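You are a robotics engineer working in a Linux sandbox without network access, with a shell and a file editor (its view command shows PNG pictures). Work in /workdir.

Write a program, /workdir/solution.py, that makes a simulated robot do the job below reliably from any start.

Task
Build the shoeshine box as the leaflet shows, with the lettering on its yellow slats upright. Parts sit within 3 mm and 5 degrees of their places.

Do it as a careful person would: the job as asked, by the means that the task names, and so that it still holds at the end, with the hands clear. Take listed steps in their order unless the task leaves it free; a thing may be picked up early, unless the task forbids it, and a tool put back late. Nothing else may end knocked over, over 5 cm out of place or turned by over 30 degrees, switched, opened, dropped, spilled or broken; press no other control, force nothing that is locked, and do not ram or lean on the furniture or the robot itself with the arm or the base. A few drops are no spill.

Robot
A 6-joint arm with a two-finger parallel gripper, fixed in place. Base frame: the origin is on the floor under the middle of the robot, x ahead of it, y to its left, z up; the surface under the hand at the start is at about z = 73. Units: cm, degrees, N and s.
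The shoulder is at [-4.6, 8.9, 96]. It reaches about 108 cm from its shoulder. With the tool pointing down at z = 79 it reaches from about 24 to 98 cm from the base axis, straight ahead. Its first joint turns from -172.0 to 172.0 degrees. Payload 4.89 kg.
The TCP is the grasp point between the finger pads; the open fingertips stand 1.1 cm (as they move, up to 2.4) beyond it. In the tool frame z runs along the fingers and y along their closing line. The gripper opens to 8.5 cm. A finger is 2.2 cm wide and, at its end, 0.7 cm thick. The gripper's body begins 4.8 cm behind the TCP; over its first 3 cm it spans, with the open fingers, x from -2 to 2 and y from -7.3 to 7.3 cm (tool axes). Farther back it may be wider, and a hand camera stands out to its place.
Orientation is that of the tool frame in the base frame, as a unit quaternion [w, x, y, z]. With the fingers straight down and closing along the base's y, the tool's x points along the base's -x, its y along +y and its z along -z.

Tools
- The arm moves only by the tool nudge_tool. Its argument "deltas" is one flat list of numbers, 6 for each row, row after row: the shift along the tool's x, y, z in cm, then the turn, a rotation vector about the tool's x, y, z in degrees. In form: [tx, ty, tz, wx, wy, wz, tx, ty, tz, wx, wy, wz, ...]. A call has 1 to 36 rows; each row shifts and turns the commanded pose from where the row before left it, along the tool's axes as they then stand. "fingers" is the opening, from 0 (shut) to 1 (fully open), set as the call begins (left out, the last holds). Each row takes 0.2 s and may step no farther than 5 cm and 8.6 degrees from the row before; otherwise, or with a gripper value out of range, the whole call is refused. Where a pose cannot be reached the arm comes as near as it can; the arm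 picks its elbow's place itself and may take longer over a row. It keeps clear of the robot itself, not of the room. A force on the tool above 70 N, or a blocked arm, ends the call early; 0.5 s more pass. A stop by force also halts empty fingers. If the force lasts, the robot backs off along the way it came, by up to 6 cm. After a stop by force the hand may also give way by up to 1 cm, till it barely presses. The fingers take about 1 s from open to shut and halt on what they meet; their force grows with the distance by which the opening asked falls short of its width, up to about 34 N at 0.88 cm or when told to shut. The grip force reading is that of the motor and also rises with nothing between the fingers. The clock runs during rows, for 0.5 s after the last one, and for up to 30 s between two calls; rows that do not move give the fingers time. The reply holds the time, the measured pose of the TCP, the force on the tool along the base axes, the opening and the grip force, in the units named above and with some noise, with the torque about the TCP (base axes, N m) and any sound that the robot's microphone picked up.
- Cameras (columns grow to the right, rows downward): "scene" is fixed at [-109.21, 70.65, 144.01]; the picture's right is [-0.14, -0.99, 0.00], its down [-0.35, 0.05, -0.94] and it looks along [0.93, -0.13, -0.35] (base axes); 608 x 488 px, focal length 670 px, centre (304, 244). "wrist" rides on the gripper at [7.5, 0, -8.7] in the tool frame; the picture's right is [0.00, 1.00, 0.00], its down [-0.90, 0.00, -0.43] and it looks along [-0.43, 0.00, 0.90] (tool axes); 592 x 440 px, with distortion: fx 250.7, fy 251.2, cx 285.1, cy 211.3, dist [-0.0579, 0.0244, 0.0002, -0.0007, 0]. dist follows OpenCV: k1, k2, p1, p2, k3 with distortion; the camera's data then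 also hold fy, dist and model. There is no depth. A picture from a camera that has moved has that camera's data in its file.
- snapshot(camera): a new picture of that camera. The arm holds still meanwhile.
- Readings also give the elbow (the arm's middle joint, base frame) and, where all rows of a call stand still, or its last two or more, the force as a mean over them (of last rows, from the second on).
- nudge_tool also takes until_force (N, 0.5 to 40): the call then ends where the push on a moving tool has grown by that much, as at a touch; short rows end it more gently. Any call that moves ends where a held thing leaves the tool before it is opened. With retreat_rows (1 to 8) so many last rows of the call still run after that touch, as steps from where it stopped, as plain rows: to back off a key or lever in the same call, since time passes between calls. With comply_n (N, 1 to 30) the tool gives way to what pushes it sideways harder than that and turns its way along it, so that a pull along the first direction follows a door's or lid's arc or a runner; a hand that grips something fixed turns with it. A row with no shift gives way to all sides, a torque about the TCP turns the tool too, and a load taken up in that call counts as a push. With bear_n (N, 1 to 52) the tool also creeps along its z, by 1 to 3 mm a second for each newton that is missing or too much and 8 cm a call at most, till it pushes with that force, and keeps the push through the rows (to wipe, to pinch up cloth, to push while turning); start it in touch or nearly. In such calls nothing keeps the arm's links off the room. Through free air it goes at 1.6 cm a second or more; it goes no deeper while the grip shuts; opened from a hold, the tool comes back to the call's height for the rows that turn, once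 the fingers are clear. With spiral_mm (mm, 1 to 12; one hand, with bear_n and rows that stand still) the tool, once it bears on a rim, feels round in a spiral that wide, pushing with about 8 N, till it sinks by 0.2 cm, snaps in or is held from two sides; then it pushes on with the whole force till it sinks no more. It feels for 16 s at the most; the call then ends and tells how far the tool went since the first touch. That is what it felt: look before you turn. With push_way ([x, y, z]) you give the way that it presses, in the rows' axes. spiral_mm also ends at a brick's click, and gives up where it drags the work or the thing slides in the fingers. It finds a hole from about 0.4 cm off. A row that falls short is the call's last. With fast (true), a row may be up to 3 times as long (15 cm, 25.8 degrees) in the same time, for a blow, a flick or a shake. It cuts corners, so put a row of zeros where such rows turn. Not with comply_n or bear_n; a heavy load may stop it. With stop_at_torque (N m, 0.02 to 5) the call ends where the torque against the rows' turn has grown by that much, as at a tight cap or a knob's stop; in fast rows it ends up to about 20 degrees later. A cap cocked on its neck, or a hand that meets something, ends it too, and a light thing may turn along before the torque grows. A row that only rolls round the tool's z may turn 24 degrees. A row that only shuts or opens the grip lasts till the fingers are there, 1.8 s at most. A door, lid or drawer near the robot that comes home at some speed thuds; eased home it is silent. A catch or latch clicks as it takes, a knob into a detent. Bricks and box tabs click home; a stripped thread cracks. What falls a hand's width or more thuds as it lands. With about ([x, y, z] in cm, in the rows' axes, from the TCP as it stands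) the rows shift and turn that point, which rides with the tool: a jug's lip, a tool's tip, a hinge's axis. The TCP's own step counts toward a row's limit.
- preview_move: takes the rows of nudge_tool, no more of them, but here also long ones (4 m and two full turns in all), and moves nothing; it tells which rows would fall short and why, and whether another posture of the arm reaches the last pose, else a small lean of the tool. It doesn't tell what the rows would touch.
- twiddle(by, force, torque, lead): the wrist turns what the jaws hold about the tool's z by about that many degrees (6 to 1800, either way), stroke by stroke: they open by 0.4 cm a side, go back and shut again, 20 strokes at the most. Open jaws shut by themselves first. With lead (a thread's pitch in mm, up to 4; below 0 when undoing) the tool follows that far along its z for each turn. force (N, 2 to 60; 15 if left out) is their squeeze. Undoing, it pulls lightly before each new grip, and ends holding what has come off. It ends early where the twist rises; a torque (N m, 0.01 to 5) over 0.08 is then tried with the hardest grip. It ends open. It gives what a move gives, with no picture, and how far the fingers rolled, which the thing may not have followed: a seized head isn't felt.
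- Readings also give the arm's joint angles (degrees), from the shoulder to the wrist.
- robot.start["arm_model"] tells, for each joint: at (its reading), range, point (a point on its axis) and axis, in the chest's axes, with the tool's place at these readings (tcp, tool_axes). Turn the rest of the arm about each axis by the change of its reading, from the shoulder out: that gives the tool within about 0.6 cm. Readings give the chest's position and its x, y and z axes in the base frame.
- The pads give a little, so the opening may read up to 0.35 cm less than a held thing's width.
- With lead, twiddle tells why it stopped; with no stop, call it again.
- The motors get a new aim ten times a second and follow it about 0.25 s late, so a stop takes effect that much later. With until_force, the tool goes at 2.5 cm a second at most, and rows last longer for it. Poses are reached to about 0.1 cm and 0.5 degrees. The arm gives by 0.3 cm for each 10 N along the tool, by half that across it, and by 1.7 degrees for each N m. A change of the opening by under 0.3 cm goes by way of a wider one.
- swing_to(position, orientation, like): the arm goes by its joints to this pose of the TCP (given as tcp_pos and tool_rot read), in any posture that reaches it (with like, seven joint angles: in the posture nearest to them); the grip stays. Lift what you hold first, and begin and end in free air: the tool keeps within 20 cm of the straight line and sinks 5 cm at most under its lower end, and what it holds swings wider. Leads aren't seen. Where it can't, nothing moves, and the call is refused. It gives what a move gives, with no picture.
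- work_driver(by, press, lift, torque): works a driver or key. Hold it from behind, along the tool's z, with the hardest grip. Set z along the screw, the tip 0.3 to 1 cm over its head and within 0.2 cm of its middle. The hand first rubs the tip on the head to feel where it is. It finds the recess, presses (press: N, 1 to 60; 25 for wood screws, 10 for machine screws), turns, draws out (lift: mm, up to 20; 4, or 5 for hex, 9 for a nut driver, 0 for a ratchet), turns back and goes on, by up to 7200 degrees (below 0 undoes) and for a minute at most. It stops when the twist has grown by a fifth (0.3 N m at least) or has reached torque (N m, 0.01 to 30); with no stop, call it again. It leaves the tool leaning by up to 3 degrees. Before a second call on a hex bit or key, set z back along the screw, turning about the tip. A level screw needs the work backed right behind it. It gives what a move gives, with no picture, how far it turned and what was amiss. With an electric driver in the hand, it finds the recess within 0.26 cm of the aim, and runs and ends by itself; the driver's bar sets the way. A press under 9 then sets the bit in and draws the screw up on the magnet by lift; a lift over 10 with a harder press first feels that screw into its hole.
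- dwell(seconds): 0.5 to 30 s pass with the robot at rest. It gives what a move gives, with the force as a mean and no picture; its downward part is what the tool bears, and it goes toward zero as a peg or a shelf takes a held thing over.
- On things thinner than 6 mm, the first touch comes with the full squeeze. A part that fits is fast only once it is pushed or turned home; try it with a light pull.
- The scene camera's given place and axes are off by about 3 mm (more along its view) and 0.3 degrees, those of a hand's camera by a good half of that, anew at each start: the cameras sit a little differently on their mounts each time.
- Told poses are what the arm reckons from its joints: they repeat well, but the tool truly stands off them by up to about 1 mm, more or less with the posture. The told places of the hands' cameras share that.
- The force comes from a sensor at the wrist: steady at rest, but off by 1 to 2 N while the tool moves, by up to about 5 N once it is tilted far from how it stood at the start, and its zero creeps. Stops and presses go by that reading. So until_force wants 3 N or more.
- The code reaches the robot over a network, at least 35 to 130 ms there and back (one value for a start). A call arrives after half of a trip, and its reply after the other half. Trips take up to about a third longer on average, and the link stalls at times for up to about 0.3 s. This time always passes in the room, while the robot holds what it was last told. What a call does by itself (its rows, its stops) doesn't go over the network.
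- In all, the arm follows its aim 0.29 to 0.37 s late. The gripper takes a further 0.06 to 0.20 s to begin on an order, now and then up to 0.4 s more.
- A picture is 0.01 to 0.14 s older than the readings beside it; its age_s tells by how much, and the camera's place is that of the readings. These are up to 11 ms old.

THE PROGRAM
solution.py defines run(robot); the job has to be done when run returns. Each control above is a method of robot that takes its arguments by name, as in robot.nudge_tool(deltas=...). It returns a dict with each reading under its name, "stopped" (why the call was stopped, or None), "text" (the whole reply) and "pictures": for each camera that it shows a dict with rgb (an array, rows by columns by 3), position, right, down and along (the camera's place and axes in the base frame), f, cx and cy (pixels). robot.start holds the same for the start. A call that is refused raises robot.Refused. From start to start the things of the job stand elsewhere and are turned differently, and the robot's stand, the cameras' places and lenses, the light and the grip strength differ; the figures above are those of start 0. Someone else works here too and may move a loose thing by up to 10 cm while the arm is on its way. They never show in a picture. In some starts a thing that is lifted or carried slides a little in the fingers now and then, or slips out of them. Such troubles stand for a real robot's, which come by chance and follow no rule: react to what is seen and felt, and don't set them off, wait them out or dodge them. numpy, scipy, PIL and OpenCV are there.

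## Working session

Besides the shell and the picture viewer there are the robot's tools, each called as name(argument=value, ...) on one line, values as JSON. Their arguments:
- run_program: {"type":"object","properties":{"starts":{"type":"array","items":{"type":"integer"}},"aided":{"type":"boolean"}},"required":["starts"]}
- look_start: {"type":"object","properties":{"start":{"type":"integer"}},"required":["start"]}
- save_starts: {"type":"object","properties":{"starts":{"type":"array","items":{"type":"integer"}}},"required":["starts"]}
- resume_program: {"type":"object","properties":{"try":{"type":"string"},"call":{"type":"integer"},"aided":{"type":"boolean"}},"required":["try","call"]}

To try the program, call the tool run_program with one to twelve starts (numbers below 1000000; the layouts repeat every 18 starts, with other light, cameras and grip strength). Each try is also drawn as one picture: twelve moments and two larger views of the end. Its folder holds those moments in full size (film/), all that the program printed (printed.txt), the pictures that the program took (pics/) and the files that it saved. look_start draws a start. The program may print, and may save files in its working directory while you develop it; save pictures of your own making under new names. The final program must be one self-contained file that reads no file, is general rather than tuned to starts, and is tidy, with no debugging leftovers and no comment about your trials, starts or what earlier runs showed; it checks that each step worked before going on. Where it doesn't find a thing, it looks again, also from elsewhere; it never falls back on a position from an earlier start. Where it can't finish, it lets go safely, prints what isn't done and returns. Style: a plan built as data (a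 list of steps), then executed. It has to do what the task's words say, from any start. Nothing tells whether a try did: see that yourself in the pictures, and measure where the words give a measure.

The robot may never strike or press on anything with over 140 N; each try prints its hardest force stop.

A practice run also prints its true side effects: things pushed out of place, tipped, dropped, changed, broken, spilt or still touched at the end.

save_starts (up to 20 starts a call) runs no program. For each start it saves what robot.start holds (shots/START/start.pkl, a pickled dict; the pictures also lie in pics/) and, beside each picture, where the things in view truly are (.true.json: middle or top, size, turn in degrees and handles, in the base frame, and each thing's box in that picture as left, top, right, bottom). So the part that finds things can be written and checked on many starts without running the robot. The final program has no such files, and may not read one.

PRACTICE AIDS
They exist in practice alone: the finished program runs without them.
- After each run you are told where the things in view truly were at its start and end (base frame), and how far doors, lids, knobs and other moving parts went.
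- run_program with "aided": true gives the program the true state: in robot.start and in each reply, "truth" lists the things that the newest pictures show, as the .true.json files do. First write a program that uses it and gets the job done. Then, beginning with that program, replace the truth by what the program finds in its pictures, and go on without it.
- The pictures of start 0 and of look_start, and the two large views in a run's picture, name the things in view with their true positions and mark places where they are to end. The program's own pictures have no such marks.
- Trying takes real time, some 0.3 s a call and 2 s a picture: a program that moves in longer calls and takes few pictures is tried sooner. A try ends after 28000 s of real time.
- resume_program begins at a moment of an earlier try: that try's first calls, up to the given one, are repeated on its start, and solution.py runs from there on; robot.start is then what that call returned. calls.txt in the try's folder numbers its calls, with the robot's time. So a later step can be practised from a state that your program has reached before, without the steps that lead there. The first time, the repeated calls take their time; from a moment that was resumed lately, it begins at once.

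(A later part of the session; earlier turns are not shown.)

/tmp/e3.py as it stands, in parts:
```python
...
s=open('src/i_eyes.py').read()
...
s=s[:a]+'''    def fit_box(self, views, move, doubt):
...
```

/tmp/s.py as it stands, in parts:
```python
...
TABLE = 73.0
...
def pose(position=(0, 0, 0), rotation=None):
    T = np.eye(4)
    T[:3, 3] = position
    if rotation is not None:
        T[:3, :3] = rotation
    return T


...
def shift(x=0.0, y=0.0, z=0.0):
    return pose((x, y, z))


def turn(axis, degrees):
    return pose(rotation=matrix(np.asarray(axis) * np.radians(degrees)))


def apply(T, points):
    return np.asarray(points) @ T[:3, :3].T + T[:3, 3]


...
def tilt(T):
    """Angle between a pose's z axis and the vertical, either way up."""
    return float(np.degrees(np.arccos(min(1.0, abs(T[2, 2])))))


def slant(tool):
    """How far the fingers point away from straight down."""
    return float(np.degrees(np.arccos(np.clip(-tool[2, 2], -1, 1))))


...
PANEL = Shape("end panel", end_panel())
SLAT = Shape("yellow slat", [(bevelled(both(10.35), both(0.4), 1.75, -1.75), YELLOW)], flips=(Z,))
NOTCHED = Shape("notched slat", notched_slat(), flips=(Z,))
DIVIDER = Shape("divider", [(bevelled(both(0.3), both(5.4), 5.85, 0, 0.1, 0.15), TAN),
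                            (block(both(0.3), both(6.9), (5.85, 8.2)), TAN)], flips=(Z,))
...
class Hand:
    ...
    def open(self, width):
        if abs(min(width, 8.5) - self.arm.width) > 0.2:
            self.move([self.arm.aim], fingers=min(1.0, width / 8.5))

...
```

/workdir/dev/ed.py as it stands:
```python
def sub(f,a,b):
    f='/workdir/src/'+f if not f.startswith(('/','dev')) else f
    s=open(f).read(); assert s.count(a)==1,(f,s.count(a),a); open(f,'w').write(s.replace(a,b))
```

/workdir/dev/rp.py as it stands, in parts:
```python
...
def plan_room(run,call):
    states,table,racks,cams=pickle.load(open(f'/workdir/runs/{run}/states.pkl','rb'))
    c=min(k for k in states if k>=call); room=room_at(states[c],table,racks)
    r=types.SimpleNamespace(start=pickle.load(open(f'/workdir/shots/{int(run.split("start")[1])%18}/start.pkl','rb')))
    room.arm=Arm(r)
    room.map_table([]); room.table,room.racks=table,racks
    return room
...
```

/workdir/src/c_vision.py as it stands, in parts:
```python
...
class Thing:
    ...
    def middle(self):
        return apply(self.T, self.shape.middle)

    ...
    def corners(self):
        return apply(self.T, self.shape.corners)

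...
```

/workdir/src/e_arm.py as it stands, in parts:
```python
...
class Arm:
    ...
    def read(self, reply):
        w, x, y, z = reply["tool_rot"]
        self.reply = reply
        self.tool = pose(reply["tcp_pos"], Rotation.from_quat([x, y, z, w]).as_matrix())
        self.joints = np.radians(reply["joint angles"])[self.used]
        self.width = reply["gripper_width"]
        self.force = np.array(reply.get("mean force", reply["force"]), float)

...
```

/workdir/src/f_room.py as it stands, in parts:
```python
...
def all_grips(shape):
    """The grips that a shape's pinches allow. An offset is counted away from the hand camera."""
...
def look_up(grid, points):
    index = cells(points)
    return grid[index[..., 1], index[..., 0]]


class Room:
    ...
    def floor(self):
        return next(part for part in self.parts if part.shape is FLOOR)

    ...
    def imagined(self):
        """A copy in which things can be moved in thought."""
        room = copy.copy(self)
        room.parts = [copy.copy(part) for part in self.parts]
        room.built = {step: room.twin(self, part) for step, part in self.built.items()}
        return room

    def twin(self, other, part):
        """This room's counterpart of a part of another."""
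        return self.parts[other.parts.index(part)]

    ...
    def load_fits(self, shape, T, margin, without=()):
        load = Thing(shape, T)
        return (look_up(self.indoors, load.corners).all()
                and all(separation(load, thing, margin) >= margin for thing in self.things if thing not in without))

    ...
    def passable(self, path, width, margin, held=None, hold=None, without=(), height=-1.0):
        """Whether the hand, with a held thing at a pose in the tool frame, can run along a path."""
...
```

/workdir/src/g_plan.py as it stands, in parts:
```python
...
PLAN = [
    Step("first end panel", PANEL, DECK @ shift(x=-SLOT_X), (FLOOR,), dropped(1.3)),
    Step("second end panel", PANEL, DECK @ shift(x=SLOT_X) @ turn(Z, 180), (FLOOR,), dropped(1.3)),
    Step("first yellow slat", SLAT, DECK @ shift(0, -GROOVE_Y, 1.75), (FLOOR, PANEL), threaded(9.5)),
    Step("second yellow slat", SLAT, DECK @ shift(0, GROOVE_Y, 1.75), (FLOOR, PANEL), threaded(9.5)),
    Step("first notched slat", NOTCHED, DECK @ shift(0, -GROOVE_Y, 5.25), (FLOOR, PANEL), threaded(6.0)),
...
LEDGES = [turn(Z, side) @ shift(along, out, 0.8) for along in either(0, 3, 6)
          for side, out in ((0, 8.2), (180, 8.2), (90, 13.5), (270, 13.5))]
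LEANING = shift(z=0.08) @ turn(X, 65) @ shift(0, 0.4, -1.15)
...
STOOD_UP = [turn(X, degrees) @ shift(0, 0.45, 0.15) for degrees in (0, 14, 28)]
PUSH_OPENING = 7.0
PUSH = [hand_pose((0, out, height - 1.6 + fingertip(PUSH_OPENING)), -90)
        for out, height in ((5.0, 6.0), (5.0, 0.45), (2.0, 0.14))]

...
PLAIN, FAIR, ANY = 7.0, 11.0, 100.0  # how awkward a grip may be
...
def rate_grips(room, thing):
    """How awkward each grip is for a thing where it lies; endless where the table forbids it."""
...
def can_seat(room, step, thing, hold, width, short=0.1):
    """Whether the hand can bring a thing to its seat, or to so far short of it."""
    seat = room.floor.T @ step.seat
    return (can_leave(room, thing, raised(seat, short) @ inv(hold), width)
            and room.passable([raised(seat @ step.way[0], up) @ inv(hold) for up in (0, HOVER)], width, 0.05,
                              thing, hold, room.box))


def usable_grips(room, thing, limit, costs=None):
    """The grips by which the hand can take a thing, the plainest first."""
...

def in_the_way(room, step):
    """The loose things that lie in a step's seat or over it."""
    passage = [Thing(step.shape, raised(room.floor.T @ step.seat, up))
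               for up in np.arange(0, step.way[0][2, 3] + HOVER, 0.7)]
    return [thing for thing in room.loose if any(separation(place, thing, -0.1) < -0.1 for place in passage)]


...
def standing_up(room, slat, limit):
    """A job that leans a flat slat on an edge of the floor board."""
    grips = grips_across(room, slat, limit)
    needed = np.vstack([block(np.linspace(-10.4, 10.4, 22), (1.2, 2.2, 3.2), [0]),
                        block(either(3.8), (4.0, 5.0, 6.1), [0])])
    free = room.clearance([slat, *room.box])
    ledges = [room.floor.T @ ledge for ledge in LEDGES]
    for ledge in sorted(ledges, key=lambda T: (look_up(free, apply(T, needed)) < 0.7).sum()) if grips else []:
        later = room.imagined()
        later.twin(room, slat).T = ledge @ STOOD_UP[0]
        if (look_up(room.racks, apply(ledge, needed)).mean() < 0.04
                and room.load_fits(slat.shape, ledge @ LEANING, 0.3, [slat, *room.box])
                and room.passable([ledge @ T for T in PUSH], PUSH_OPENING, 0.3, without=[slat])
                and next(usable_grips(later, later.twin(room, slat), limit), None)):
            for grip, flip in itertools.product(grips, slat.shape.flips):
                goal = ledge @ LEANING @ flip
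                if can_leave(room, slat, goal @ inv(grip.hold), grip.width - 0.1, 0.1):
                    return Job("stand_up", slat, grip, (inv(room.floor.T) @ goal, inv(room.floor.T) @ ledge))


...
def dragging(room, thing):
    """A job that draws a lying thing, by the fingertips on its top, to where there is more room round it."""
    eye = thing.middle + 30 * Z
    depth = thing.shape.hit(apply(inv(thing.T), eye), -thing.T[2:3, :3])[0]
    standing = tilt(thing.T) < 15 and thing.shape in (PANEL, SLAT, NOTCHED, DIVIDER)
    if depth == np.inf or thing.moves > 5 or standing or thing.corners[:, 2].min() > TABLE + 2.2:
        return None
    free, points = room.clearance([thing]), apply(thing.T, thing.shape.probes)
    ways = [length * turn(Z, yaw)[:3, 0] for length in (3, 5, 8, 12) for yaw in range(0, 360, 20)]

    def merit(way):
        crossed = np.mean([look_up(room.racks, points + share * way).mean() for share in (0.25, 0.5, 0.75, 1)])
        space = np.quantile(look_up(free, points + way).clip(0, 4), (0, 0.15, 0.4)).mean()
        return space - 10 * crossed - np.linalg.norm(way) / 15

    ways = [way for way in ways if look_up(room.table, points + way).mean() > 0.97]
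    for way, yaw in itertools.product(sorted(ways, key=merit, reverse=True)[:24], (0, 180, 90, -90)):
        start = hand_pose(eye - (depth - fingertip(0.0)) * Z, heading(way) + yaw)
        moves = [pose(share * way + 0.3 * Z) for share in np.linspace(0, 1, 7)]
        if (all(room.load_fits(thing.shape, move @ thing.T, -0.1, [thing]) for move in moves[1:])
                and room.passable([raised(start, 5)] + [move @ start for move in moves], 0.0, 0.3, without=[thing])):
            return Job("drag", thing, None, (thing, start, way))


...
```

```bash
cd /workdir && N=14 python dev/rp.py 021_start82 249 4 2>&1 | tail -40; python dev/show.py 021_start82 244 249 293 295 -z
```

```text
notched slat [38.563 45.071 74.106] [-0.     0.827  0.562] lift True finite 220
12.9 w0.8 o3.2 b0.75 slant 41 swing False fits [0, 0, 0, 0, 1] post [1, 1, 1] seat [True, True]
12.9 w0.8 o3.2 b0.75 slant 41 swing False fits [0, 0, 0, 0, 1] post [1, 1, 1] seat [True, True]
13.1 w0.8 o2.7 b1.25 slant 41 swing False fits [0, 0, 0, 0, 1] post [1, 1, 1] seat [True, True]
13.1 w0.8 o2.7 b1.25 slant 41 swing False fits [0, 0, 0, 0, 1] post [1, 1, 1] seat [True, True]
13.2 w0.8 o3.2 b0.75 slant 41 swing False fits [0, 0, 0, 1, 1] post [1, 1, 1] seat [True, True]
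13.2 w0.8 o3.2 b0.75 slant 41 swing False fits [0, 0, 0, 1, 1] post [1, 1, 1] seat [True, True]
13.4 w0.8 o2.7 b1.25 slant 41 swing False fits [0, 0, 0, 1, 1] post [1, 1, 1] seat [True, True]
13.4 w0.8 o2.7 b1.25 slant 41 swing False fits [0, 0, 0, 1, 1] post [1, 1, 1] seat [True, True]
13.5 w0.8 o3.2 b0.75 slant 41 swing False fits [0, 0, 0, 0, 1] post [1, 1, 1] seat [True, True]
13.5 w0.8 o3.2 b0.75 slant 41 swing False fits [0, 0, 0, 0, 1] post [1, 1, 1] seat [True, True]
13.7 w0.8 o2.7 b1.25 slant 41 swing False fits [0, 0, 0, 0, 1] post [1, 1, 1] seat [True, True]
13.7 w0.8 o2.7 b1.25 slant 41 swing False fits [0, 0, 0, 0, 1] post [1, 1, 1] seat [True, True]
13.8 w0.8 o3.2 b0.75 slant 41 swing False fits [0, 0, 0, 0, 1] post [1, 1, 1] seat [True, True]
13.8 w0.8 o3.2 b0.75 slant 41 swing False fits [0, 0, 0, 0, 1] post [1, 1, 1] seat [True, True]
notched slat [16.461 58.68  75.239] [ 0.001 -0.002  1.   ] lift True finite 3600
0.0 w0.8 o2.8 b2.25 slant 0 swing False fits [1, 1, 1, 1, 1] post [1, 1, 1] seat [True, True]
0.0 w0.8 o2.8 b2.25 slant 0 swing False fits [1, 1, 1, 1, 1] post [1, 1, 1] seat [True, True]
0.3 w0.8 o2.8 b2.25 slant 0 swing False fits [1, 1, 1, 1, 1] post [1, 1, 1] seat [True, True]
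0.3 w0.8 o2.8 b2.25 slant 0 swing False fits [1, 1, 1, 1, 1] post [1, 1, 1] seat [True, True]
0.6 w0.8 o2.8 b2.25 slant 0 swing False fits [1, 1, 1, 1, 1] post [1, 1, 1] seat [True, True]
0.6 w0.8 o2.8 b2.25 slant 0 swing False fits [1, 1, 1, 1, 1] post [1, 1, 1] seat [True, True]
0.8 w0.8 o2.8 b1.70 slant 0 swing False fits [1, 1, 1, 1, 1] post [1, 1, 1] seat [True, True]
0.8 w0.8 o2.8 b1.70 slant 0 swing False fits [1, 1, 1, 1, 1] post [1, 1, 1] seat [True, True]
0.9 w0.8 o2.8 b2.25 slant 0 swing False fits [1, 1, 1, 1, 1] post [1, 1, 1] seat [True, True]
0.9 w0.8 o2.8 b2.25 slant 0 swing False fits [1, 1, 1, 1, 1] post [1, 1, 1] seat [True, True]
1.0 w0.8 o2.0 b2.25 slant 0 swing False fits [1, 1, 1, 1, 1] post [1, 1, 1] seat [True, True]
1.0 w0.8 o2.0 b2.25 slant 0 swing False fits [1, 1, 1, 1, 1] post [1, 1, 1] seat [True, True]
1.1 w0.8 o2.8 b1.70 slant 0 swing False fits [1, 1, 1, 1, 1] post [1, 1, 1] seat [True, True]
1.1 w0.8 o2.8 b1.70 slant 0 swing False fits [1, 1, 1, 1, 1] post [1, 1, 1] seat [True, True]
insert notched slat (0.0, 0.8, 2.25, 0.14589984920636317) [16.461 58.68  75.239]  3
```

View /workdir/v/show.png

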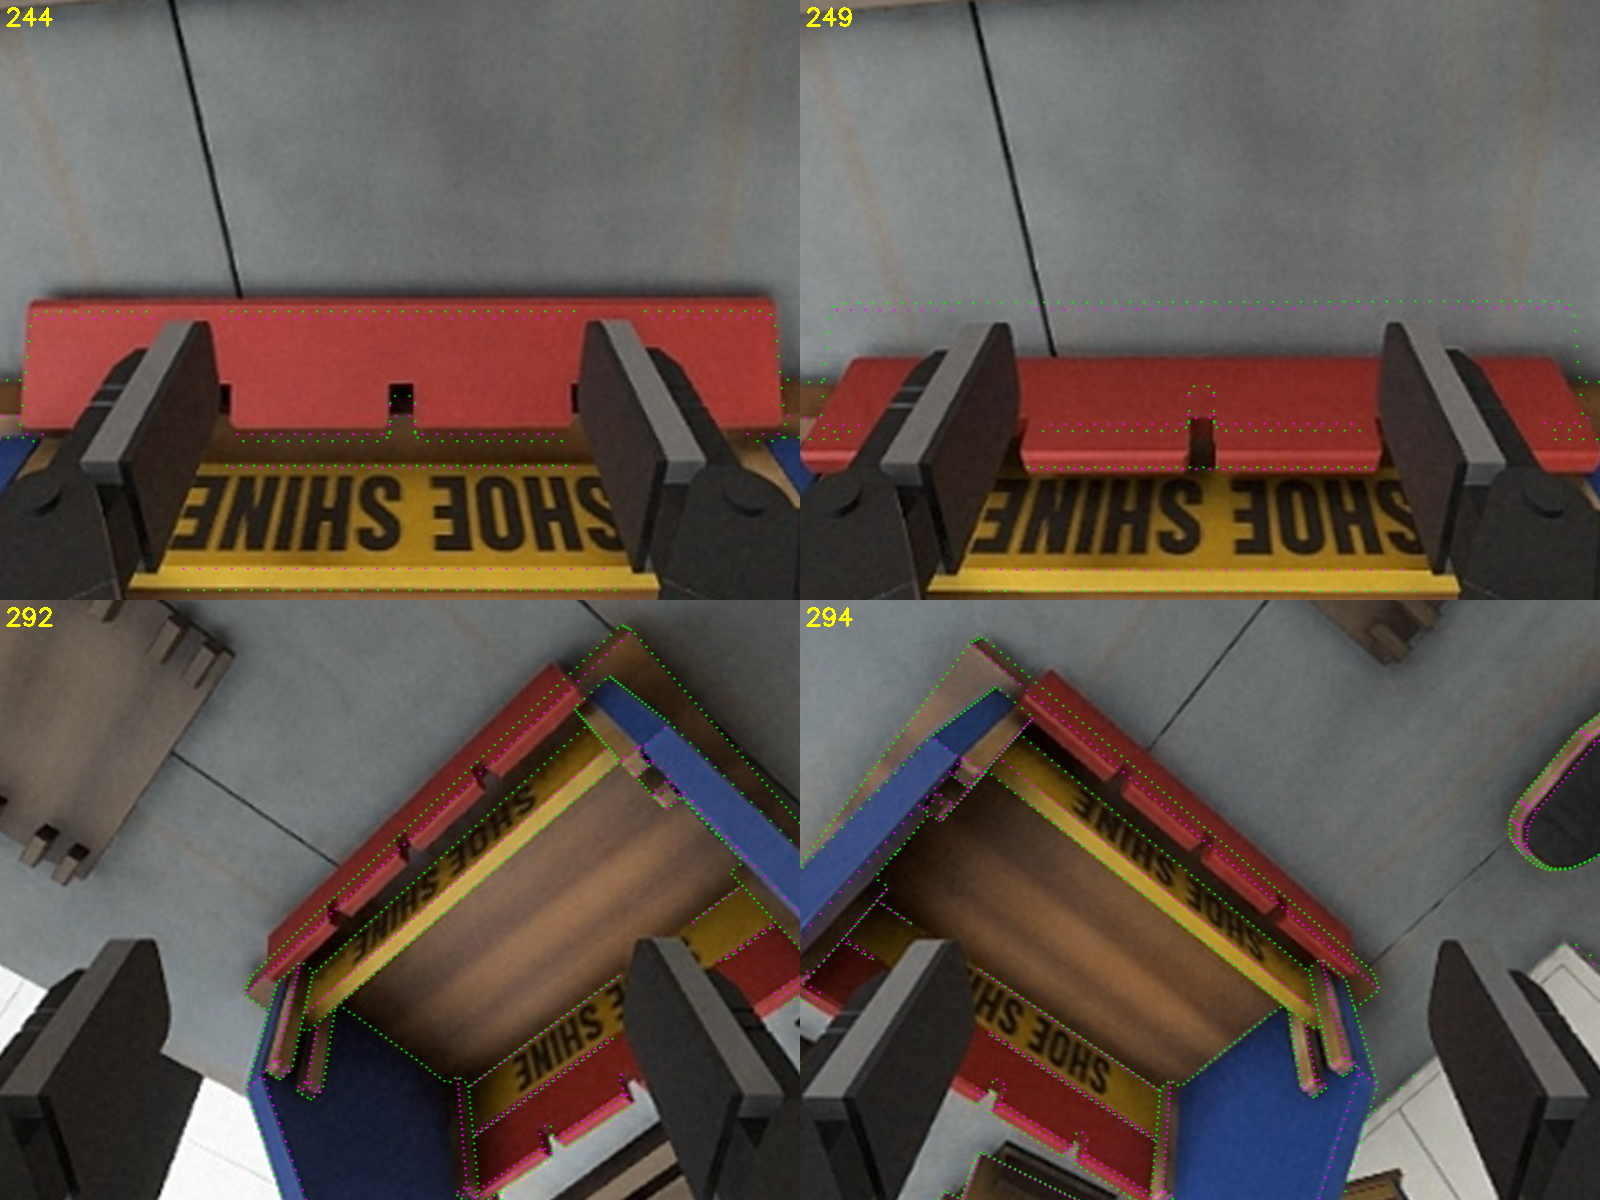

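```bash
cd /workdir && for d in runs/01[5-9]_* runs/02*; do [ -f $d/log.txt ] && awk -v d=$d '/JOB stand_up/{f=1;next} /NOTE/{f=0} f&&/JOB/{print d, $0; f=0}' $d/log.txt; done | cut -c1-150; sed -n '/^\[\?24[3-8]/p' runs/021_start82/moves.txt | cut -c1-260; head -3 runs/021_start82/moves.txt | cut -c1-200
```

```text
runs/020_start66 [57] first end panel JOB park notched slat [36.6 45.  74.7] tilt 11 cost 1.6 w 0.8 2.8 slant 11 1s
runs/020_start69 [57] first end panel JOB insert end panel [49.9 34.5 81.3] tilt 0 cost 0.0 w 1.2 3.2 slant 0 9s
runs/020_start72 [54] first end panel JOB park yellow slat [40.5 51.  74.7] tilt 1 cost 0.8 w 0.8 2.8 slant 1 2s
runs/020_start78 [56] first end panel JOB insert end panel [60.7 16.8 81.3] tilt 0 cost 0.0 w 1.2 3.2 slant 0 4s
runs/020_start81 [57] first end panel JOB insert end panel [53.4 31.  81.3] tilt 0 cost 0.0 w 1.2 3.2 slant 0 4s
runs/021_start82 [249] first notched slat JOB insert notched slat [16.5 58.7 75.2] tilt 0 cost 0.0 w 0.8 2.8 slant 0 2s
runs/021_start84 [72] first end panel JOB insert end panel [46.4 23.9 81.3] tilt 0 cost 0.0 w 1.2 3.2 slant 0 4s
runs/021_start87 [58] first end panel JOB park notched slat [34.9 48.2 74.7] tilt 0 cost 0.8 w 0.8 2.8 slant 0 1s
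runs/021_start90 [55] first end panel JOB park yellow slat [40.5 51.2 74.7] tilt 12 cost 1.6 w 0.8 2.8 slant 12 2s
243 466.8 2 {} [36.37, 47.79, 80.55] [0.0, -0.3, -0.2] [0.0, 0.0, 0.0] 7.0 
245 470.2 12 {'until_force': 4.0} [36.36, 47.81, 74.97] [0.1, 0.1, -0.3] [-0.02, 0.0, 0.03] 7.0 
246 475.2 21 {'until_force': 5.0} [38.18, 45.54, 74.71] [0.0, 0.6, -0.6] [-0.12, 0.01, 0.01] 7.0 
247 477.0 5 {} [37.55, 46.33, 74.93] [1.0, -0.1, -0.5] [0.0, 0.12, 0.01] 7.0 
248 478.6 4 {} [36.31, 47.86, 80.56] [0.0, -0.3, -0.8] [0.02, -0.02, 0.01] 7.0 
1 1.8 5 {} [56.23, 13.43, 103.98] [0.0, 0.4, -0.1] [-0.09, 0.0, 0.01] 8.51 
3 5.1 12 {} [45.84, 33.43, 103.99] [-0.1, -0.06, -0.74] [0.1, 0.03, 0.01] 8.51 
5 8.5 12 {} [28.01, 47.13, 103.96] [-0.14, 0.36, -0.16] [0.01, 0.03, 0.02] 8.51 
```

```bash
cd /workdir && cat > dev/b1.py <<'EOF'
import sys; sys.argv=['x','lib']
exec(open('/workdir/dev/rp.py').read())
for call in (249,288):
    room=plan_room('021_start82',call)
    slat=min((p for p in room.parts if p.shape is NOTCHED and p not in room.box),key=lambda p:np.linalg.norm(p.middle[:2]-[39,44.5]))
    slat.lost=False
    ledge=min((room.floor.T@l for l in LEDGES),key=lambda T:np.linalg.norm(T[:2,3]-slat.middle[:2]))
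    step=PLAN[4] if PLAN[4] not in room.built else PLAN[5]
    print(call,[s.name for s in room.built],(inv(room.floor.T)@ledge)[:3,3])
    for deg in (0,2,4,7,11,14):
        slat.T=ledge@turn(X,deg)@shift(0,0.42,0.15)
        c=rate_grips(room,slat); G=all_grips(NOTCHED)
        gs=list(itertools.islice(usable_grips(room,slat,ANY),4))
        print(deg,[(round(c[G.index(g)],1),round(g.opening,1),round(g.bite,2),round(slant(slat.T@g.hand)),any(can_seat(room,step,slat,g.hold@f,g.width) for f in NOTCHED.flips)) for g in gs])
EOF
python dev/b1.py
```

```text
249 ['first end panel', 'second end panel', 'first yellow slat', 'second yellow slat'] [0.  8.2 0.8]
0 []
2 []
4 []
7 []
11 []
14 []
288 ['first end panel', 'second end panel', 'first yellow slat', 'second yellow slat'] [0.  8.2 0.8]
0 []
2 []
4 []
7 []
11 []
14 []
```

```bash
cd /workdir && cat > dev/b2.py <<'EOF'
import sys; sys.argv=['x','lib']
exec(open('/workdir/dev/rp.py').read())
room=plan_room('021_start82',249)
slat=min((p for p in room.parts if p.shape is NOTCHED and p not in room.box),key=lambda p:np.linalg.norm(p.middle[:2]-[39,44.5]))
step=PLAN[4]
for along,side,out in [(a,0,8.2) for a in (0,3,6)]+[(a,90,13.5) for a in (0,3,6)]:
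  ledge=room.floor.T@turn(Z,side)@shift(along,out,0.8)
  print('ledge',along,side)
  for deg,y in ((0,0.45),(0,0.4),(5,0.45),(14,0.45)):
    slat.T=ledge@turn(X,deg)@shift(0,y,0.15)
    c=rate_grips(room,slat); G=all_grips(NOTCHED)
    gs=list(itertools.islice(usable_grips(room,slat,ANY),4))
    print('  ',deg,y,[(float(round(c[G.index(g)],1)),float(round(g.opening,1)),round(g.bite,2),float(round(g.hand[0,3],1)),round(slant(slat.T@g.hand)),any(can_seat(room,step,slat,g.hold@f,g.width) for f in NOTCHED.flips)) for g in gs])
EOF
python dev/b2.py
```

```text
ledge 0 0
   0 0.45 [(2.8, 1.5, 1.7, -2.0, 0, True), (3.1, 1.5, 1.7, 2.0, 0, True), (3.4, 1.5, 1.7, -3.2, 0, True), (3.6, 1.5, 1.25, -2.0, 0, True)]
   0 0.4 []
   5 0.45 []
   14 0.45 []
ledge 3 0
   0 0.45 [(2.8, 1.5, 1.7, -2.0, 0, True), (3.1, 1.5, 1.7, 2.0, 0, True), (3.4, 1.5, 1.7, -3.2, 0, True), (3.6, 1.5, 1.25, -2.0, 0, True)]
   0 0.4 []
   5 0.45 []
   14 0.45 []
ledge 6 0
   0 0.45 [(2.7, 2.8, 2.25, 8.8, 0, False), (2.8, 1.5, 1.7, -2.0, 0, True), (3.4, 1.5, 1.7, -3.2, 0, True), (3.5, 2.8, 1.7, 8.8, 0, False)]
   0 0.4 [(2.7, 2.8, 2.25, 8.8, 0, False), (3.5, 2.8, 1.7, 8.8, 0, False), (3.7, 2.0, 2.25, 8.8, 0, False), (4.3, 2.8, 1.25, 8.8, 0, False)]
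   5 0.45 [(3.7, 2.8, 1.7, 8.8, 5, False), (4.5, 2.8, 1.25, 8.8, 5, False), (4.5, 2.8, 2.25, 9.3, 13, False), (4.7, 2.0, 1.7, 8.8, 5, False)]
   14 0.45 [(4.8, 2.8, 2.25, 9.3, 18, False), (5.6, 2.8, 1.7, 9.3, 18, False), (5.8, 2.0, 2.25, 9.3, 18, False), (6.1, 2.8, 1.25, 9.3, 18, False)]
ledge 0 90
   0 0.45 [(5.0, 2.8, 1.7, -9.3, 12, False), (5.0, 2.8, 1.7, 9.3, 12, False), (5.3, 2.8, 1.7, -9.3, 12, False), (5.3, 2.8, 1.7, 9.3, 12, False)]
   0 0.4 [(5.0, 2.8, 1.7, -9.3, 12, False), (5.0, 2.8, 1.7, 9.3, 12, False), (5.3, 2.8, 1.7, -9.3, 12, False), (5.3, 2.8, 1.7, 9.3, 12, False)]
   5 0.45 [(5.0, 2.8, 1.7, -9.3, 13, False), (5.1, 2.8, 1.7, 9.3, 13, False), (5.8, 2.8, 1.25, -9.3, 13, False), (5.9, 2.8, 1.25, 9.3, 13, False)]
   14 0.45 [(5.3, 2.8, 1.7, -9.3, 18, False), (5.3, 2.8, 1.7, 9.3, 18, False), (6.1, 2.8, 1.25, -9.3, 18, False), (6.1, 2.8, 1.25, 9.3, 18, False)]
ledge 3 90
   0 0.45 [(1.8, 2.8, 2.25, 6.5, 0, True), (2.1, 2.8, 2.25, 6.5, 0, True), (2.4, 2.8, 2.25, 8.8, 0, False), (2.6, 2.8, 1.7, 6.5, 0, True)]
   0 0.4 [(1.8, 2.8, 2.25, 6.5, 0, True), (2.1, 2.8, 2.25, 6.5, 0, True), (2.4, 2.8, 2.25, 8.8, 0, False), (2.6, 2.8, 1.7, 6.5, 0, True)]
   5 0.45 [(2.6, 2.8, 2.25, 8.8, 5, False), (3.4, 2.8, 1.7, 8.8, 5, False), (3.6, 2.0, 2.25, 8.8, 5, False), (3.7, 2.8, 2.25, 7.0, 13, True)]
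   14 0.45 [(3.1, 2.8, 2.25, 8.8, 14, False), (3.9, 2.8, 1.7, 8.8, 14, False), (3.9, 2.8, 2.25, 7.0, 18, True), (4.1, 2.0, 2.25, 8.8, 14, False)]
ledge 6 90
   0 0.45 [(1.2, 2.8, 2.25, 4.5, 0, True), (1.5, 2.8, 2.25, 4.5, 0, True), (1.8, 2.8, 2.25, 6.5, 0, True), (2.0, 2.8, 1.7, 4.5, 0, True)]
   0 0.4 [(1.2, 2.8, 2.25, 4.5, 0, True), (1.5, 2.8, 2.25, 4.5, 0, True), (1.8, 2.8, 2.25, 6.5, 0, True), (2.0, 2.8, 1.7, 4.5, 0, True)]
   5 0.45 [(2.0, 2.8, 2.25, 6.5, 5, True), (2.6, 2.8, 2.25, 8.8, 5, False), (2.8, 2.8, 1.7, 6.5, 5, True), (2.9, 2.8, 2.25, 8.8, 5, False)]
   14 0.45 [(2.5, 2.8, 2.25, 6.5, 14, True), (3.1, 2.8, 2.25, 8.8, 14, False), (3.3, 2.8, 1.7, 6.5, 14, True), (3.3, 2.8, 2.25, 5.0, 18, True)]
```

```bash
cd /workdir && python - <<'EOF'
exec(open('dev/ed.py').read())
sub('g_plan.py','(2.0, 0.14))]','(1.85, 0.14))]')
sub('g_plan.py','''        later = room.imagined()
        later.twin(room, slat).T = ledge @ STOOD_UP[0]
        if (look_up(room.racks, apply(ledge, needed)).mean() < 0.04
                and room.load_fits(slat.shape, ledge @ LEANING, 0.3, [slat, *room.box])
                and room.passable([ledge @ T for T in PUSH], PUSH_OPENING, 0.3, without=[slat])
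                and next(usable_grips(later, later.twin(room, slat), limit), None)):
''','''        if (look_up(room.racks, apply(ledge, needed)).mean() < 0.04
                and room.load_fits(slat.shape, ledge @ LEANING, 0.3, [slat, *room.box])
                and room.passable([ledge @ T for T in PUSH], PUSH_OPENING, 0.3, without=[slat])
                and all(can_retake(room, slat, ledge @ T, limit) for T in STOOD_UP[:2])):
''')
sub('g_plan.py','''def in_the_way(room, step):''','''def can_retake(room, thing, T, limit):
    """Whether the hand could take a thing if it lay at another pose."""
    later = room.imagined()
    later.twin(room, thing).T = T
    return any(usable_grips(later, later.twin(room, thing), limit))


def in_the_way(room, step):''')
sub('g_plan.py','''    standing = tilt(thing.T) < 15 and thing.shape in (PANEL, SLAT, NOTCHED, DIVIDER)
    if depth == np.inf or thing.moves > 5 or standing or thing.corners[:, 2].min() > TABLE + 2.2:
        return None
''','''    height = thing.corners[:, 2].min() - TABLE
    stays_up = thing.shape in (PANEL, DIVIDER) or thing.shape in (SLAT, NOTCHED) and height > 0.25
    if depth == np.inf or thing.moves > 5 or height > 2.2 or stays_up and tilt(thing.T) < 15:
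        return None
''')
EOF
N=0 python dev/rp.py 021_start82 215 4 2>&1 | tail -4; N=0 python dev/rp.py 021_start82 300 5 2>&1 | tail -4;  sed -n '/sits heel tread True/,$p' runs/021_start91/log.txt | cut -c1-190
```

```text
notched slat [16.461 58.68  75.239] [ 0.001 -0.002  1.   ] lift True finite 3600
insert notched slat (0.0, 0.8, 2.25, 0.14589984920636317) [16.461 58.68  75.239]  3
                       ~~~~~~~~^^^^^^^^^^^
  File "/workdir/src/g_plan.py", line 367, in next_job
    raise Trouble("no part can be taken to its seat")
x.Trouble: no part can be taken to its seat
[485]   sits heel tread True [(0.63, 132), (0.62, 109)] [ 0.05 -0.06  0.02] [-0.6  0.6  0.2]
[485] sole tread JOB insert sole tread [31.4 78.4 74.2] tilt 5 cost 0.0 w 5.7 7.7 slant 5 0s
[489]   confirm sole tread [(0.78, 215)] [-0.05 -0.05  0.06] [ 0.1 -0.1  0.1]
[492]   confirm sole tread [(0.8, 215)] [0.02 0.   0.05] [ 0.2 -0.   0.1]
[496]   closed 5.75 [ 0.46  0.21 -0.04] [-0.06  0.08 -0.03]
[499]   load [(0.61, 151), (0.86, 89)] [-0.05 -0.01  0.04] [ 1.3  0.2 -0.9] bite 0.73
[500] STOP {'heard': 'thud'} stopped in row 12: the held thing left the tool; t [31.57, 72.88, 98.41] [-0.2, 0.9, -1.9]
[501] NOTE sole tread: the sole tread slipped out of the fingers
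[501]   let_go
[512]   found sole tread [26.6 79.1 75.2] 99 up [ 0.04 -0.42 -0.91] 0.74
[512] sole tread JOB park sole tread [26.6 79.1 75.2] tilt 25 cost 1.0 w 5.7 8.0 slant 17 0s
[515]   confirm sole tread [(0.76, 145)] [0.09 0.01 0.1 ] [-0.2 -0.4 -0.3]
[518]   confirm sole tread [(0.73, 145)] [ 0.   -0.01 -0.01] [-0.1 -0.1 -0. ]
[522]   closed 5.75 [1.   0.15 2.83] [ 0.03  0.05 -0.03]
[525]   load [(0.58, 118), (0.69, 99)] [-0.05 -0.03  0.21] [-3.1  0.8  0.3] bite 0.87
[525]   set_down
[529]   load [(0.64, 119), (0.63, 91)] [ 0.01 -0.02  0.03] [-3.5 -0.8  0.1] bite 0.84
[532] STOP  stopped in row 11: the force on the tool changed b [42.28, 62.69, 75.42] [0.3, 0.5, -0.3]
[536]   confirm sole tread [(0.71, 144)] [0.07 0.01 0.07] [ 0.1 -0.1  0.5]
[536] sole tread JOB park sole tread [42.1 63.  74.3] tilt 0 cost 4.8 w 5.7 7.7 slant 48 0s
[540]   confirm sole tread [(0.76, 146)] [-0.17  0.1   0.  ] [ 0.3  0.6 -0.1]
[543]   confirm sole tread [(0.7, 144)] [ 0.02  0.01 -0.01] [ 0.   0.1 -0.1]
[547]   closed 5.71 [ 1.17  1.17 -1.41] [-0.    0.03  0.05]
[550]   load [(0.68, 93), (0.58, 52)] [-0.07 -0.    0.14] [-0.   0.9  1. ] bite 1.01
[550]   set_down
[554]   load [(0.6, 96), (0.82, 86)] [0.31 0.   0.24] [-2.5  1.   1.5] bite 0.77
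[557] STOP  stopped in row 11: the force on the tool changed b [42.96, 62.37, 79.76] [0.6, 0.5, 1.4]
[561]   confirm sole tread [(0.07, 144)] [0.01 0.3  0.06] [-0.6  0.4 -0.1]
[571]   found sole tread [35.8 65.9 75. ] 165 up [ 0.14  0.07 -0.99] 0.74
[571] sole tread JOB drag sole tread [35.8 65.9 75. ] tilt 9 [ 3.83 -3.21  0.  ] 1s
[575]   confirm sole tread [(0.76, 110)] [-0.08  0.06  0.09] [ 0.1 -0.2 -0.1]
[576] STOP  stopped in row 9: the force on the tool changed by [35.81, 65.95, 78.67] [0.4, 0.6, 0.8]
[588]   found sole tread [36.  65.8 74.9] 165 up [ 0.14  0.06 -0.99] 0.73
[588] sole tread JOB drag sole tread [36.  65.8 74.9] tilt 9 [ 3.83 -3.21  0.  ] 1s
[592]   confirm sole tread [(0.77, 110)] [-0.08  0.05  0.12] [ 0.2 -0.3  0.1]
[593] STOP  stopped in row 9: the force on the tool changed by [36.03, 65.83, 78.66] [0.5, 0.3, 0.8]
[605]   found sole tread [36.2 65.6 74.9] 165 up [ 0.14  0.06 -0.99] 0.73
[605] sole tread JOB drag sole tread [36.2 65.6 74.9] tilt 8 [ 3.83 -3.21  0.  ] 0s
[609]   confirm sole tread [(0.76, 110)] [-0.1   0.05  0.11] [ 0.1 -0.1 -0. ]
[610] STOP  stopped in row 9: the force on the tool changed by [36.16, 65.71, 78.64] [0.0, 0.2, 0.4]
[624]   found sole tread [36.4 65.5 74.9] 165 up [ 0.13  0.05 -0.99] 0.73
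[624] sole tread JOB drag sole tread [36.4 65.5 74.9] tilt 8 [ 3.83 -3.21  0.  ] 1s
[629]   confirm sole tread [(0.75, 110)] [-0.09  0.05  0.14] [-0.  -0.1  0.1]
[630] STOP  stopped in row 9: the force on the tool changed by [36.48, 65.51, 78.61] [0.3, -0.1, 0.7]
[642]   found sole tread [36.6 65.4 74.8] 166 up [ 0.11  0.04 -0.99] 0.72
[642] sole tread JOB park sole tread [36.6 65.4 74.8] tilt 7 cost 4.5 w 5.7 7.7 slant 51 0s
[645]   confirm sole tread [(0.74, 142)] [ 0.17 -0.03  0.1 ] [0.  0.2 0.1]
[648]   confirm sole tread [(0.66, 144)] [-0.03  0.   -0.04] [ 0.  -0.2 -0.1]
[652]   closed 5.68 [1.07 0.61 1.04] [-0.   -0.    0.01]
[655]   load [(0.63, 110), (0.61, 96)] [-0.05 -0.01  0.1 ] [ 0.2 -0.7 -0.2] bite 2.92
[655]   set_down
[659]   load [(0.66, 107), (0.84, 39)] [ 0.13 -0.    0.15] [-0.   1.3  0.1] bite 2.75
[665] STOP  stopped in row 11: the force on the tool changed b [36.52, 64.79, 80.61] [0.8, 0.7, -0.3]
[669]   confirm sole tread [(0.06, 144)] [0.1  0.02 0.08] [ 0.7 -0.3  0.2]
[678]   found sole tread [44.3 62.2 74.2] 165 up [ 0.01 -0.03 -1.  ] 0.71
[678] NOTE sole tread: no part can be taken to its seat
[678]   let_go
[687]   found sole tread [44.3 62.2 74.2] 165 up [ 0.01 -0.02 -1.  ] 0.68
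[687] NOTE sole tread: no part can be taken to its seat
[687]   let_go
[696]   found sole tread [44.3 62.2 74.2] 165 up [ 0.01 -0.03 -1.  ] 0.68
[696] NOTE sole tread: no part can be taken to its seat
[696]   let_go
[705]   found sole tread [44.3 62.2 74.2] 165 up [ 0.01 -0.03 -1.  ] 0.69
[705] NOTE sole tread: no part can be taken to its seat
[707] NOTE Not done: sole tread
[707] cpu 449 pictures 207
```

```bash
cd /workdir && for r in 021_start93 020_start71; do echo == $r; grep -n "sole tread" -A0 runs/$r/log.txt >/dev/null; awk '/JOB.*sole tread/{f=1} /JOB/&&!/sole tread \[/{f=0} f' runs/$r/log.txt | grep -v "confirm\|let_go" | cut -c1-170 | head -60; done
```

```text
== 021_start93
[23] first end panel JOB park sole tread [48.6 78.3 74.2] tilt 24 cost 7.0 w 5.7 8.2 slant 14 7s
[33]   closed 5.56 [-0.66 -1.26  3.02] [-0.01 -0.03 -0.14]
[36]   load [(0.57, 136), (0.49, 16)] [-0.05  0.01  0.09] [ 0.2  0.8 -0.3] bite 0.11
[36]   set_down
[37] STOP  stopped in row 4: the held thing left the tool; th [54.74, 69.85, 79.98] [0.0, 0.0, 0.2]
[38] NOTE first end panel: the sole tread slipped out of the fingers
[48]   found sole tread [53.4 70.8 74.2] 160 up [0.   0.42 0.91] 0.65
[531] sole tread JOB insert sole tread [53.4 70.8 74.2] tilt 25 cost 3.4 w 5.7 7.9 slant 29 0s
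[543]   closed 5.4 [ 0.02 -0.71  8.  ] [-0.19  0.   -0.38]
[544] STOP  stopped in row 4: the held thing left the tool; th [53.25, 71.68, 78.31] [0.3, -0.1, 0.4]
[545] NOTE sole tread: the sole tread slipped out of the fingers
[555]   found sole tread [53.8 71.  74.3] 166 up [0.01 0.41 0.91] 0.66
[555] sole tread JOB insert sole tread [53.8 71.  74.3] tilt 25 cost 3.4 w 5.7 7.9 slant 28 0s
[565]   closed 5.31 [-0.03  0.31  7.74] [-0.1   0.03 -0.43]
[566] STOP  stopped in row 4: the held thing left the tool; th [53.33, 71.97, 78.22] [-0.9, -3.0, 10.3]
[567] STOP  stopped in row 2: the held thing left the tool; th [53.3, 71.89, 77.56] [0.5, 0.9, 0.4]
[567] NOTE sole tread: the sole tread slipped out of the fingers
[577]   found sole tread [55.1 72.7 74.1] 165 up [-0.   -0.39  0.92] 0.77
[577] sole tread JOB insert sole tread [55.1 72.7 74.1] tilt 23 cost 1.0 w 5.7 7.9 slant 15 0s
[585] STOP {'the forearm leant on something, up to 9 N': ''}  [55.24, 72.17, 76.46] [-0.4, 0.2, 0.2]
[586] STOP {'the forearm leant on something, up to 13 N': ''}  [55.25, 72.22, 76.55] [-0.9, 1.0, 3.1]
[587] STOP {'the forearm leant on something, up to 6 N': ''}  [55.25, 72.21, 76.55] [-1.0, 1.1, 3.3]
[587]   closed 5.56 [-0.88  1.01  3.1 ] [-0.05  0.22 -0.28]
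[588] STOP {'the forearm leant on something, up to 6 N': ''}  [55.23, 72.18, 82.22] [-0.4, 0.3, -0.5]
[590]   load [(0.51, 153), (0.74, 34)] [ 0.03 -0.01  0.16] [-0.1 -0.1 -0.6] bite 0.36
[591] STOP {'heard': 'thud'} stopped in row 8: the held thing left the tool; th [55.28, 72.15, 99.04] [-0.4, -0.1, -0.8]
[592] NOTE sole tread: the sole tread slipped out of the fingers
[603]   found sole tread [55.3 73.4 74.1] 166 up [-0.   -0.05  1.  ] 0.69
[603] sole tread JOB insert sole tread [55.3 73.4 74.1] tilt 3 cost 0.0 w 5.7 7.7 slant 3 0s
[613]   closed 5.71 [-0.3   0.36  0.16] [ 0.03 -0.13 -0.07]
[616]   load [(0.54, 151), (0.74, 34)] [ 0.   -0.    0.13] [-0.4 -1.2 -1.6] bite 0.61
[621]   load [(0.58, 151), (0.65, 35)] [ 0.05  0.   -0.  ] [-0.7  0.2  0.4] bite 0.61
[624] STOP  stopped in row 6: the force on the tool changed by [39.49, 51.37, 92.92] [-0.5, 0.1, 0.4]
[627]   press 1.11 [-1.71 -1.16 10.84] [-0.02, -0.07, 0.02]
[630]   load [(0.63, 150), (0.66, 29)] [-0.03  0.01 -0.06] [-0.6 -0.3  0.6] bite 0.68
[634]   load [(0.6, 152), (0.67, 37)] [ 0.   -0.    0.11] [ 0.1 -1.  -0.1] bite 0.57
[637] STOP  stopped in row 6: the force on the tool changed by [39.46, 51.33, 92.91] [-0.1, -0.2, -0.1]
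[640]   press 1.06 [-1.71 -1.47 10.93] [-0.07, -0.06, 0.01]
[643]   load [(0.62, 152), (0.64, 24)] [-0.01 -0.   -0.07] [-0.1 -0.6  0.1] bite 0.65
[647]   load [(0.55, 156), (0.61, 36)] [ 0.02 -0.    0.01] [-0.1 -0.9 -0.7] bite 0.64
[652]   press 0.02 [-2.05 -2.26 10.94] [0.03, 0.0, 0.0]
[655]   load [(0.67, 142), (0.68, 11)] [-0.04 -0.   -0.01] [ 0.4 -0.6  0.8] bite 0.65
[659]   sits sole tread True [(0.77, 220), (0.47, 109)] [-0.06  0.01  0.05] [-0.5 -0.8 -0.8]
[659]   inspect
[669]   sits first end panel True [(0.68, 69), (0.63, 82), (0.62, 70), (0.8, 108), (0.6, 65)] [-0.04 -0.02 -0.04] [ 0.3  0.  -0.1]
[669]   sits second end panel True [(0.44, 63), (0.79, 87), (0.37, 64), (0.6, 83), (0.7, 76)] [ 0.01 -0.02 -0.06] [ 0.1 -0.2 -0.3]
[669]   sits first yellow slat True [(0.85, 48), (0.0, 0), (0.03, 28), (0.0, 0), (0.29, 17)] [0.   0.   0.02] [ 1.7  0.1 -0. ]
[669]   sits second yellow slat True [(0.05, 34), (0.0, 0), (0.68, 48), (0.0, 0), (0.0, 0)] [0.   0.03 0.02] [-1.   0.1  0.1]
[669]   sits first notched slat True [(0.85, 103), (0.62, 66), (0.3, 38), (0.65, 65), (0.4, 46)] [ 0.02 -0.    0.07] [ 1.7  0.1 -0.1]
[669]   sits second notched slat True [(0.17, 39), (0.44, 65), (0.89, 108), (0.58, 69), (0.0, 0)] [ 0.01 -0.06  0.09] [-0.2 -0.2 -0.2]
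[669]   sits first divider True [(0.69, 59), (0.69, 44), (0.73, 61), (0.62, 48), (0.59, 22)] [-0.07 -0.2   0.06] [ 0.3  0.3 -0.2]
[669]   sits second divider True [(0.67, 59), (0.56, 48), (0.81, 62), (0.53, 46), (0.44, 13)] [-0.01 -0.03  0.05] [ 0.1 -0.5 -0.2]
[669]   sits third divider True [(0.85, 59), (0.63, 53), (0.88, 65), (0.53, 52), (0.43, 18)] [ 0.08 -0.09  0.04] [ 0.2 -0.3 -0. ]
[669]   sits top board True [(0.84, 51), (0.77, 99), (0.88, 51), (0.77, 119), (0.88, 100)] [ 0.01 -0.   -0.02] [ 0.3 -0.1  0.1]
[669]   sits heel tread True [(0.64, 72), (0.36, 30), (0.68, 79), (0.59, 155), (0.51, 92)] [0.05 0.08 0.03] [0.4 0.5 0.6]
[669]   sits sole tread True [(0.79, 53), (0.69, 171), (0.65, 47), (0.0, 0), (0.52, 87)] [ 0.04  0.02 -0.05] [-0.1 -0.1 -0.8]
[671] NOTE The shoeshine box is built.
[671] cpu 123 pictures 197
== 020_start71
[492] sole tread JOB insert sole tread [21.7 69.7 74.2] tilt 20 cost 1.0 w 5.7 7.9 slant 13 0s
[503]   closed 5.61 [-1.83 -0.43  5.03] [-0.01  0.1  -0.15]
[506]   load [(0.59, 152), (0.7, 63)] [-0.12  0.02  0.24] [-3.  -0.5 -1.3] bite 0.4
[507] STOP  stopped in row 8: the held thing left the tool; th [21.41, 69.75, 98.8] [0.6, -0.9, 0.2]
[507] TRUTH sole tread [19.9, 69.7, 74.2] -59.0 23 off [ -2.04  -0.06 -22.19]
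[508] NOTE sole tread: the sole tread slipped out of the fingers
[518]   found sole tread [19.8 69.8 74.2] -59 up [0.   0.39 0.92] 0.79
[518] sole tread JOB insert sole tread [19.8 69.8 74.2] tilt 23 cost 1.0 w 5.7 7.9 slant 15 0s
[530]   closed 5.78 [-0.31 -0.33  1.23] [ 0.06 -0.03  0.02]
[533]   load [(0.72, 152), (0.75, 49)] [-0.03  0.03  0.16] [-3.5 -0.4 -0.4] bite 0.66
[534] STOP  stopped in row 7: the held thing left the tool; th [19.1, 69.75, 96.33] [0.1, -0.4, 0.7]
[534] TRUTH sole tread [19.0, 69.5, 74.2] -48.0 23 off [ -0.82  -0.17 -20.04]
[535] NOTE sole tread: the sole tread slipped out of the fingers
[545]   found sole tread [18.9 69.5 74.2] -48 up [0.   0.38 0.92] 0.82
[545] sole tread JOB insert sole tread [18.9 69.5 74.2] tilt 22 cost 1.0 w 5.7 7.9 slant 14 0s
[556]   closed 5.78 [-0.43 -0.45  0.91] [0.06 0.02 0.06]
[559]   load [(0.67, 153), (0.77, 43)] [-0.04  0.03  0.19] [-3.4 -0.6 -0.7] bite 0.67
[563]   load [(0.72, 149), (0.77, 44)] [-0.01  0.04 -0.08] [-3.7  0.9  0.3] bite 0.76
[569]   press 0.05 [-1.24  0.18 10.94] [0.06 0.1  0.05]
[572]   load [(0.75, 149), (0.75, 37)] [ 0.    0.01 -0.02] [-1.2 -0.1  0.1] bite 0.78
[576]   sits sole tread True [(0.72, 199), (0.86, 129)] [-0.01 -0.01  0.14] [ 0.8  0.9 -0.2]
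[576]   inspect
[586]   sits first end panel True [(0.18, 14), (0.72, 67), (0.64, 47), (0.67, 42), (0.88, 86)] [-0.   -0.02 -0.09] [ 0.2 -0.1  0.2]
[586]   sits second end panel True [(0.64, 72), (0.71, 51), (0.54, 31), (0.55, 88), (0.85, 89)] [-0.02 -0.   -0.02] [ 0.1 -0.1  0.2]
[586]   sits first yellow slat True [(0.0, 0), (0.0, 0), (0.82, 47), (0.88, 46), (0.0, 0)] [-0.01  0.02 -0.02] [-0.9 -0.4  0.2]
[586]   sits second yellow slat True [(0.88, 47), (0.88, 45), (0.0, 0), (0.0, 0), (0.65, 11)] [ 0.02 -0.03 -0.02] [1.2 0.5 0. ]
[586]   sits first notched slat True [(0.0, 0), (0.0, 0), (0.89, 96), (0.82, 96), (0.64, 25)] [ 0.02  0.04 -0.03] [-0.2 -0.4  0. ]
[586]   sits second notched slat True [(0.89, 95), (0.82, 97), (0.0, 0), (0.0, 0), (0.86, 47)] [ 0.04 -0.01 -0.02] [ 0.1 -0.1  0. ]
[586]   sits first divider True [(0.48, 30), (0.78, 46), (0.84, 53), (0.55, 25), (0.7, 32)] [0.03 0.02 0.01] [ 0.1  0.1 -0.3]
[586]   sits second divider True [(0.61, 52), (0.82, 25), (0.78, 31), (0.46, 46), (0.88, 48)] [0.03 0.05 0.05] [ 0.3  0.2 -0.2]
[586]   sits third divider True [(0.66, 53), (0.76, 46), (0.63, 52), (0.64, 46), (0.83, 50)] [0.02 0.11 0.02] [ 0.2  0.  -0.3]
[586]   sits top board True [(0.91, 88), (0.91, 98), (0.88, 86), (0.86, 89), (0.91, 113)] [ 0.02  0.03 -0.01] [0.4 0.1 0.1]
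[586]   sits heel tread True [(0.64, 51), (0.77, 102), (0.72, 57), (0.48, 14), (0.88, 102)] [ 0.09  0.15 -0.01] [1.  0.8 0.2]
[586]   sits sole tread True [(0.87, 102), (0.68, 74), (0.65, 36), (0.77, 92), (0.87, 114)] [ 0.12  0.04 -0.  ] [ 0.7  0.3 -0.1]
[588] NOTE The shoeshine box is built.
[588] cpu 53 pictures 180
```

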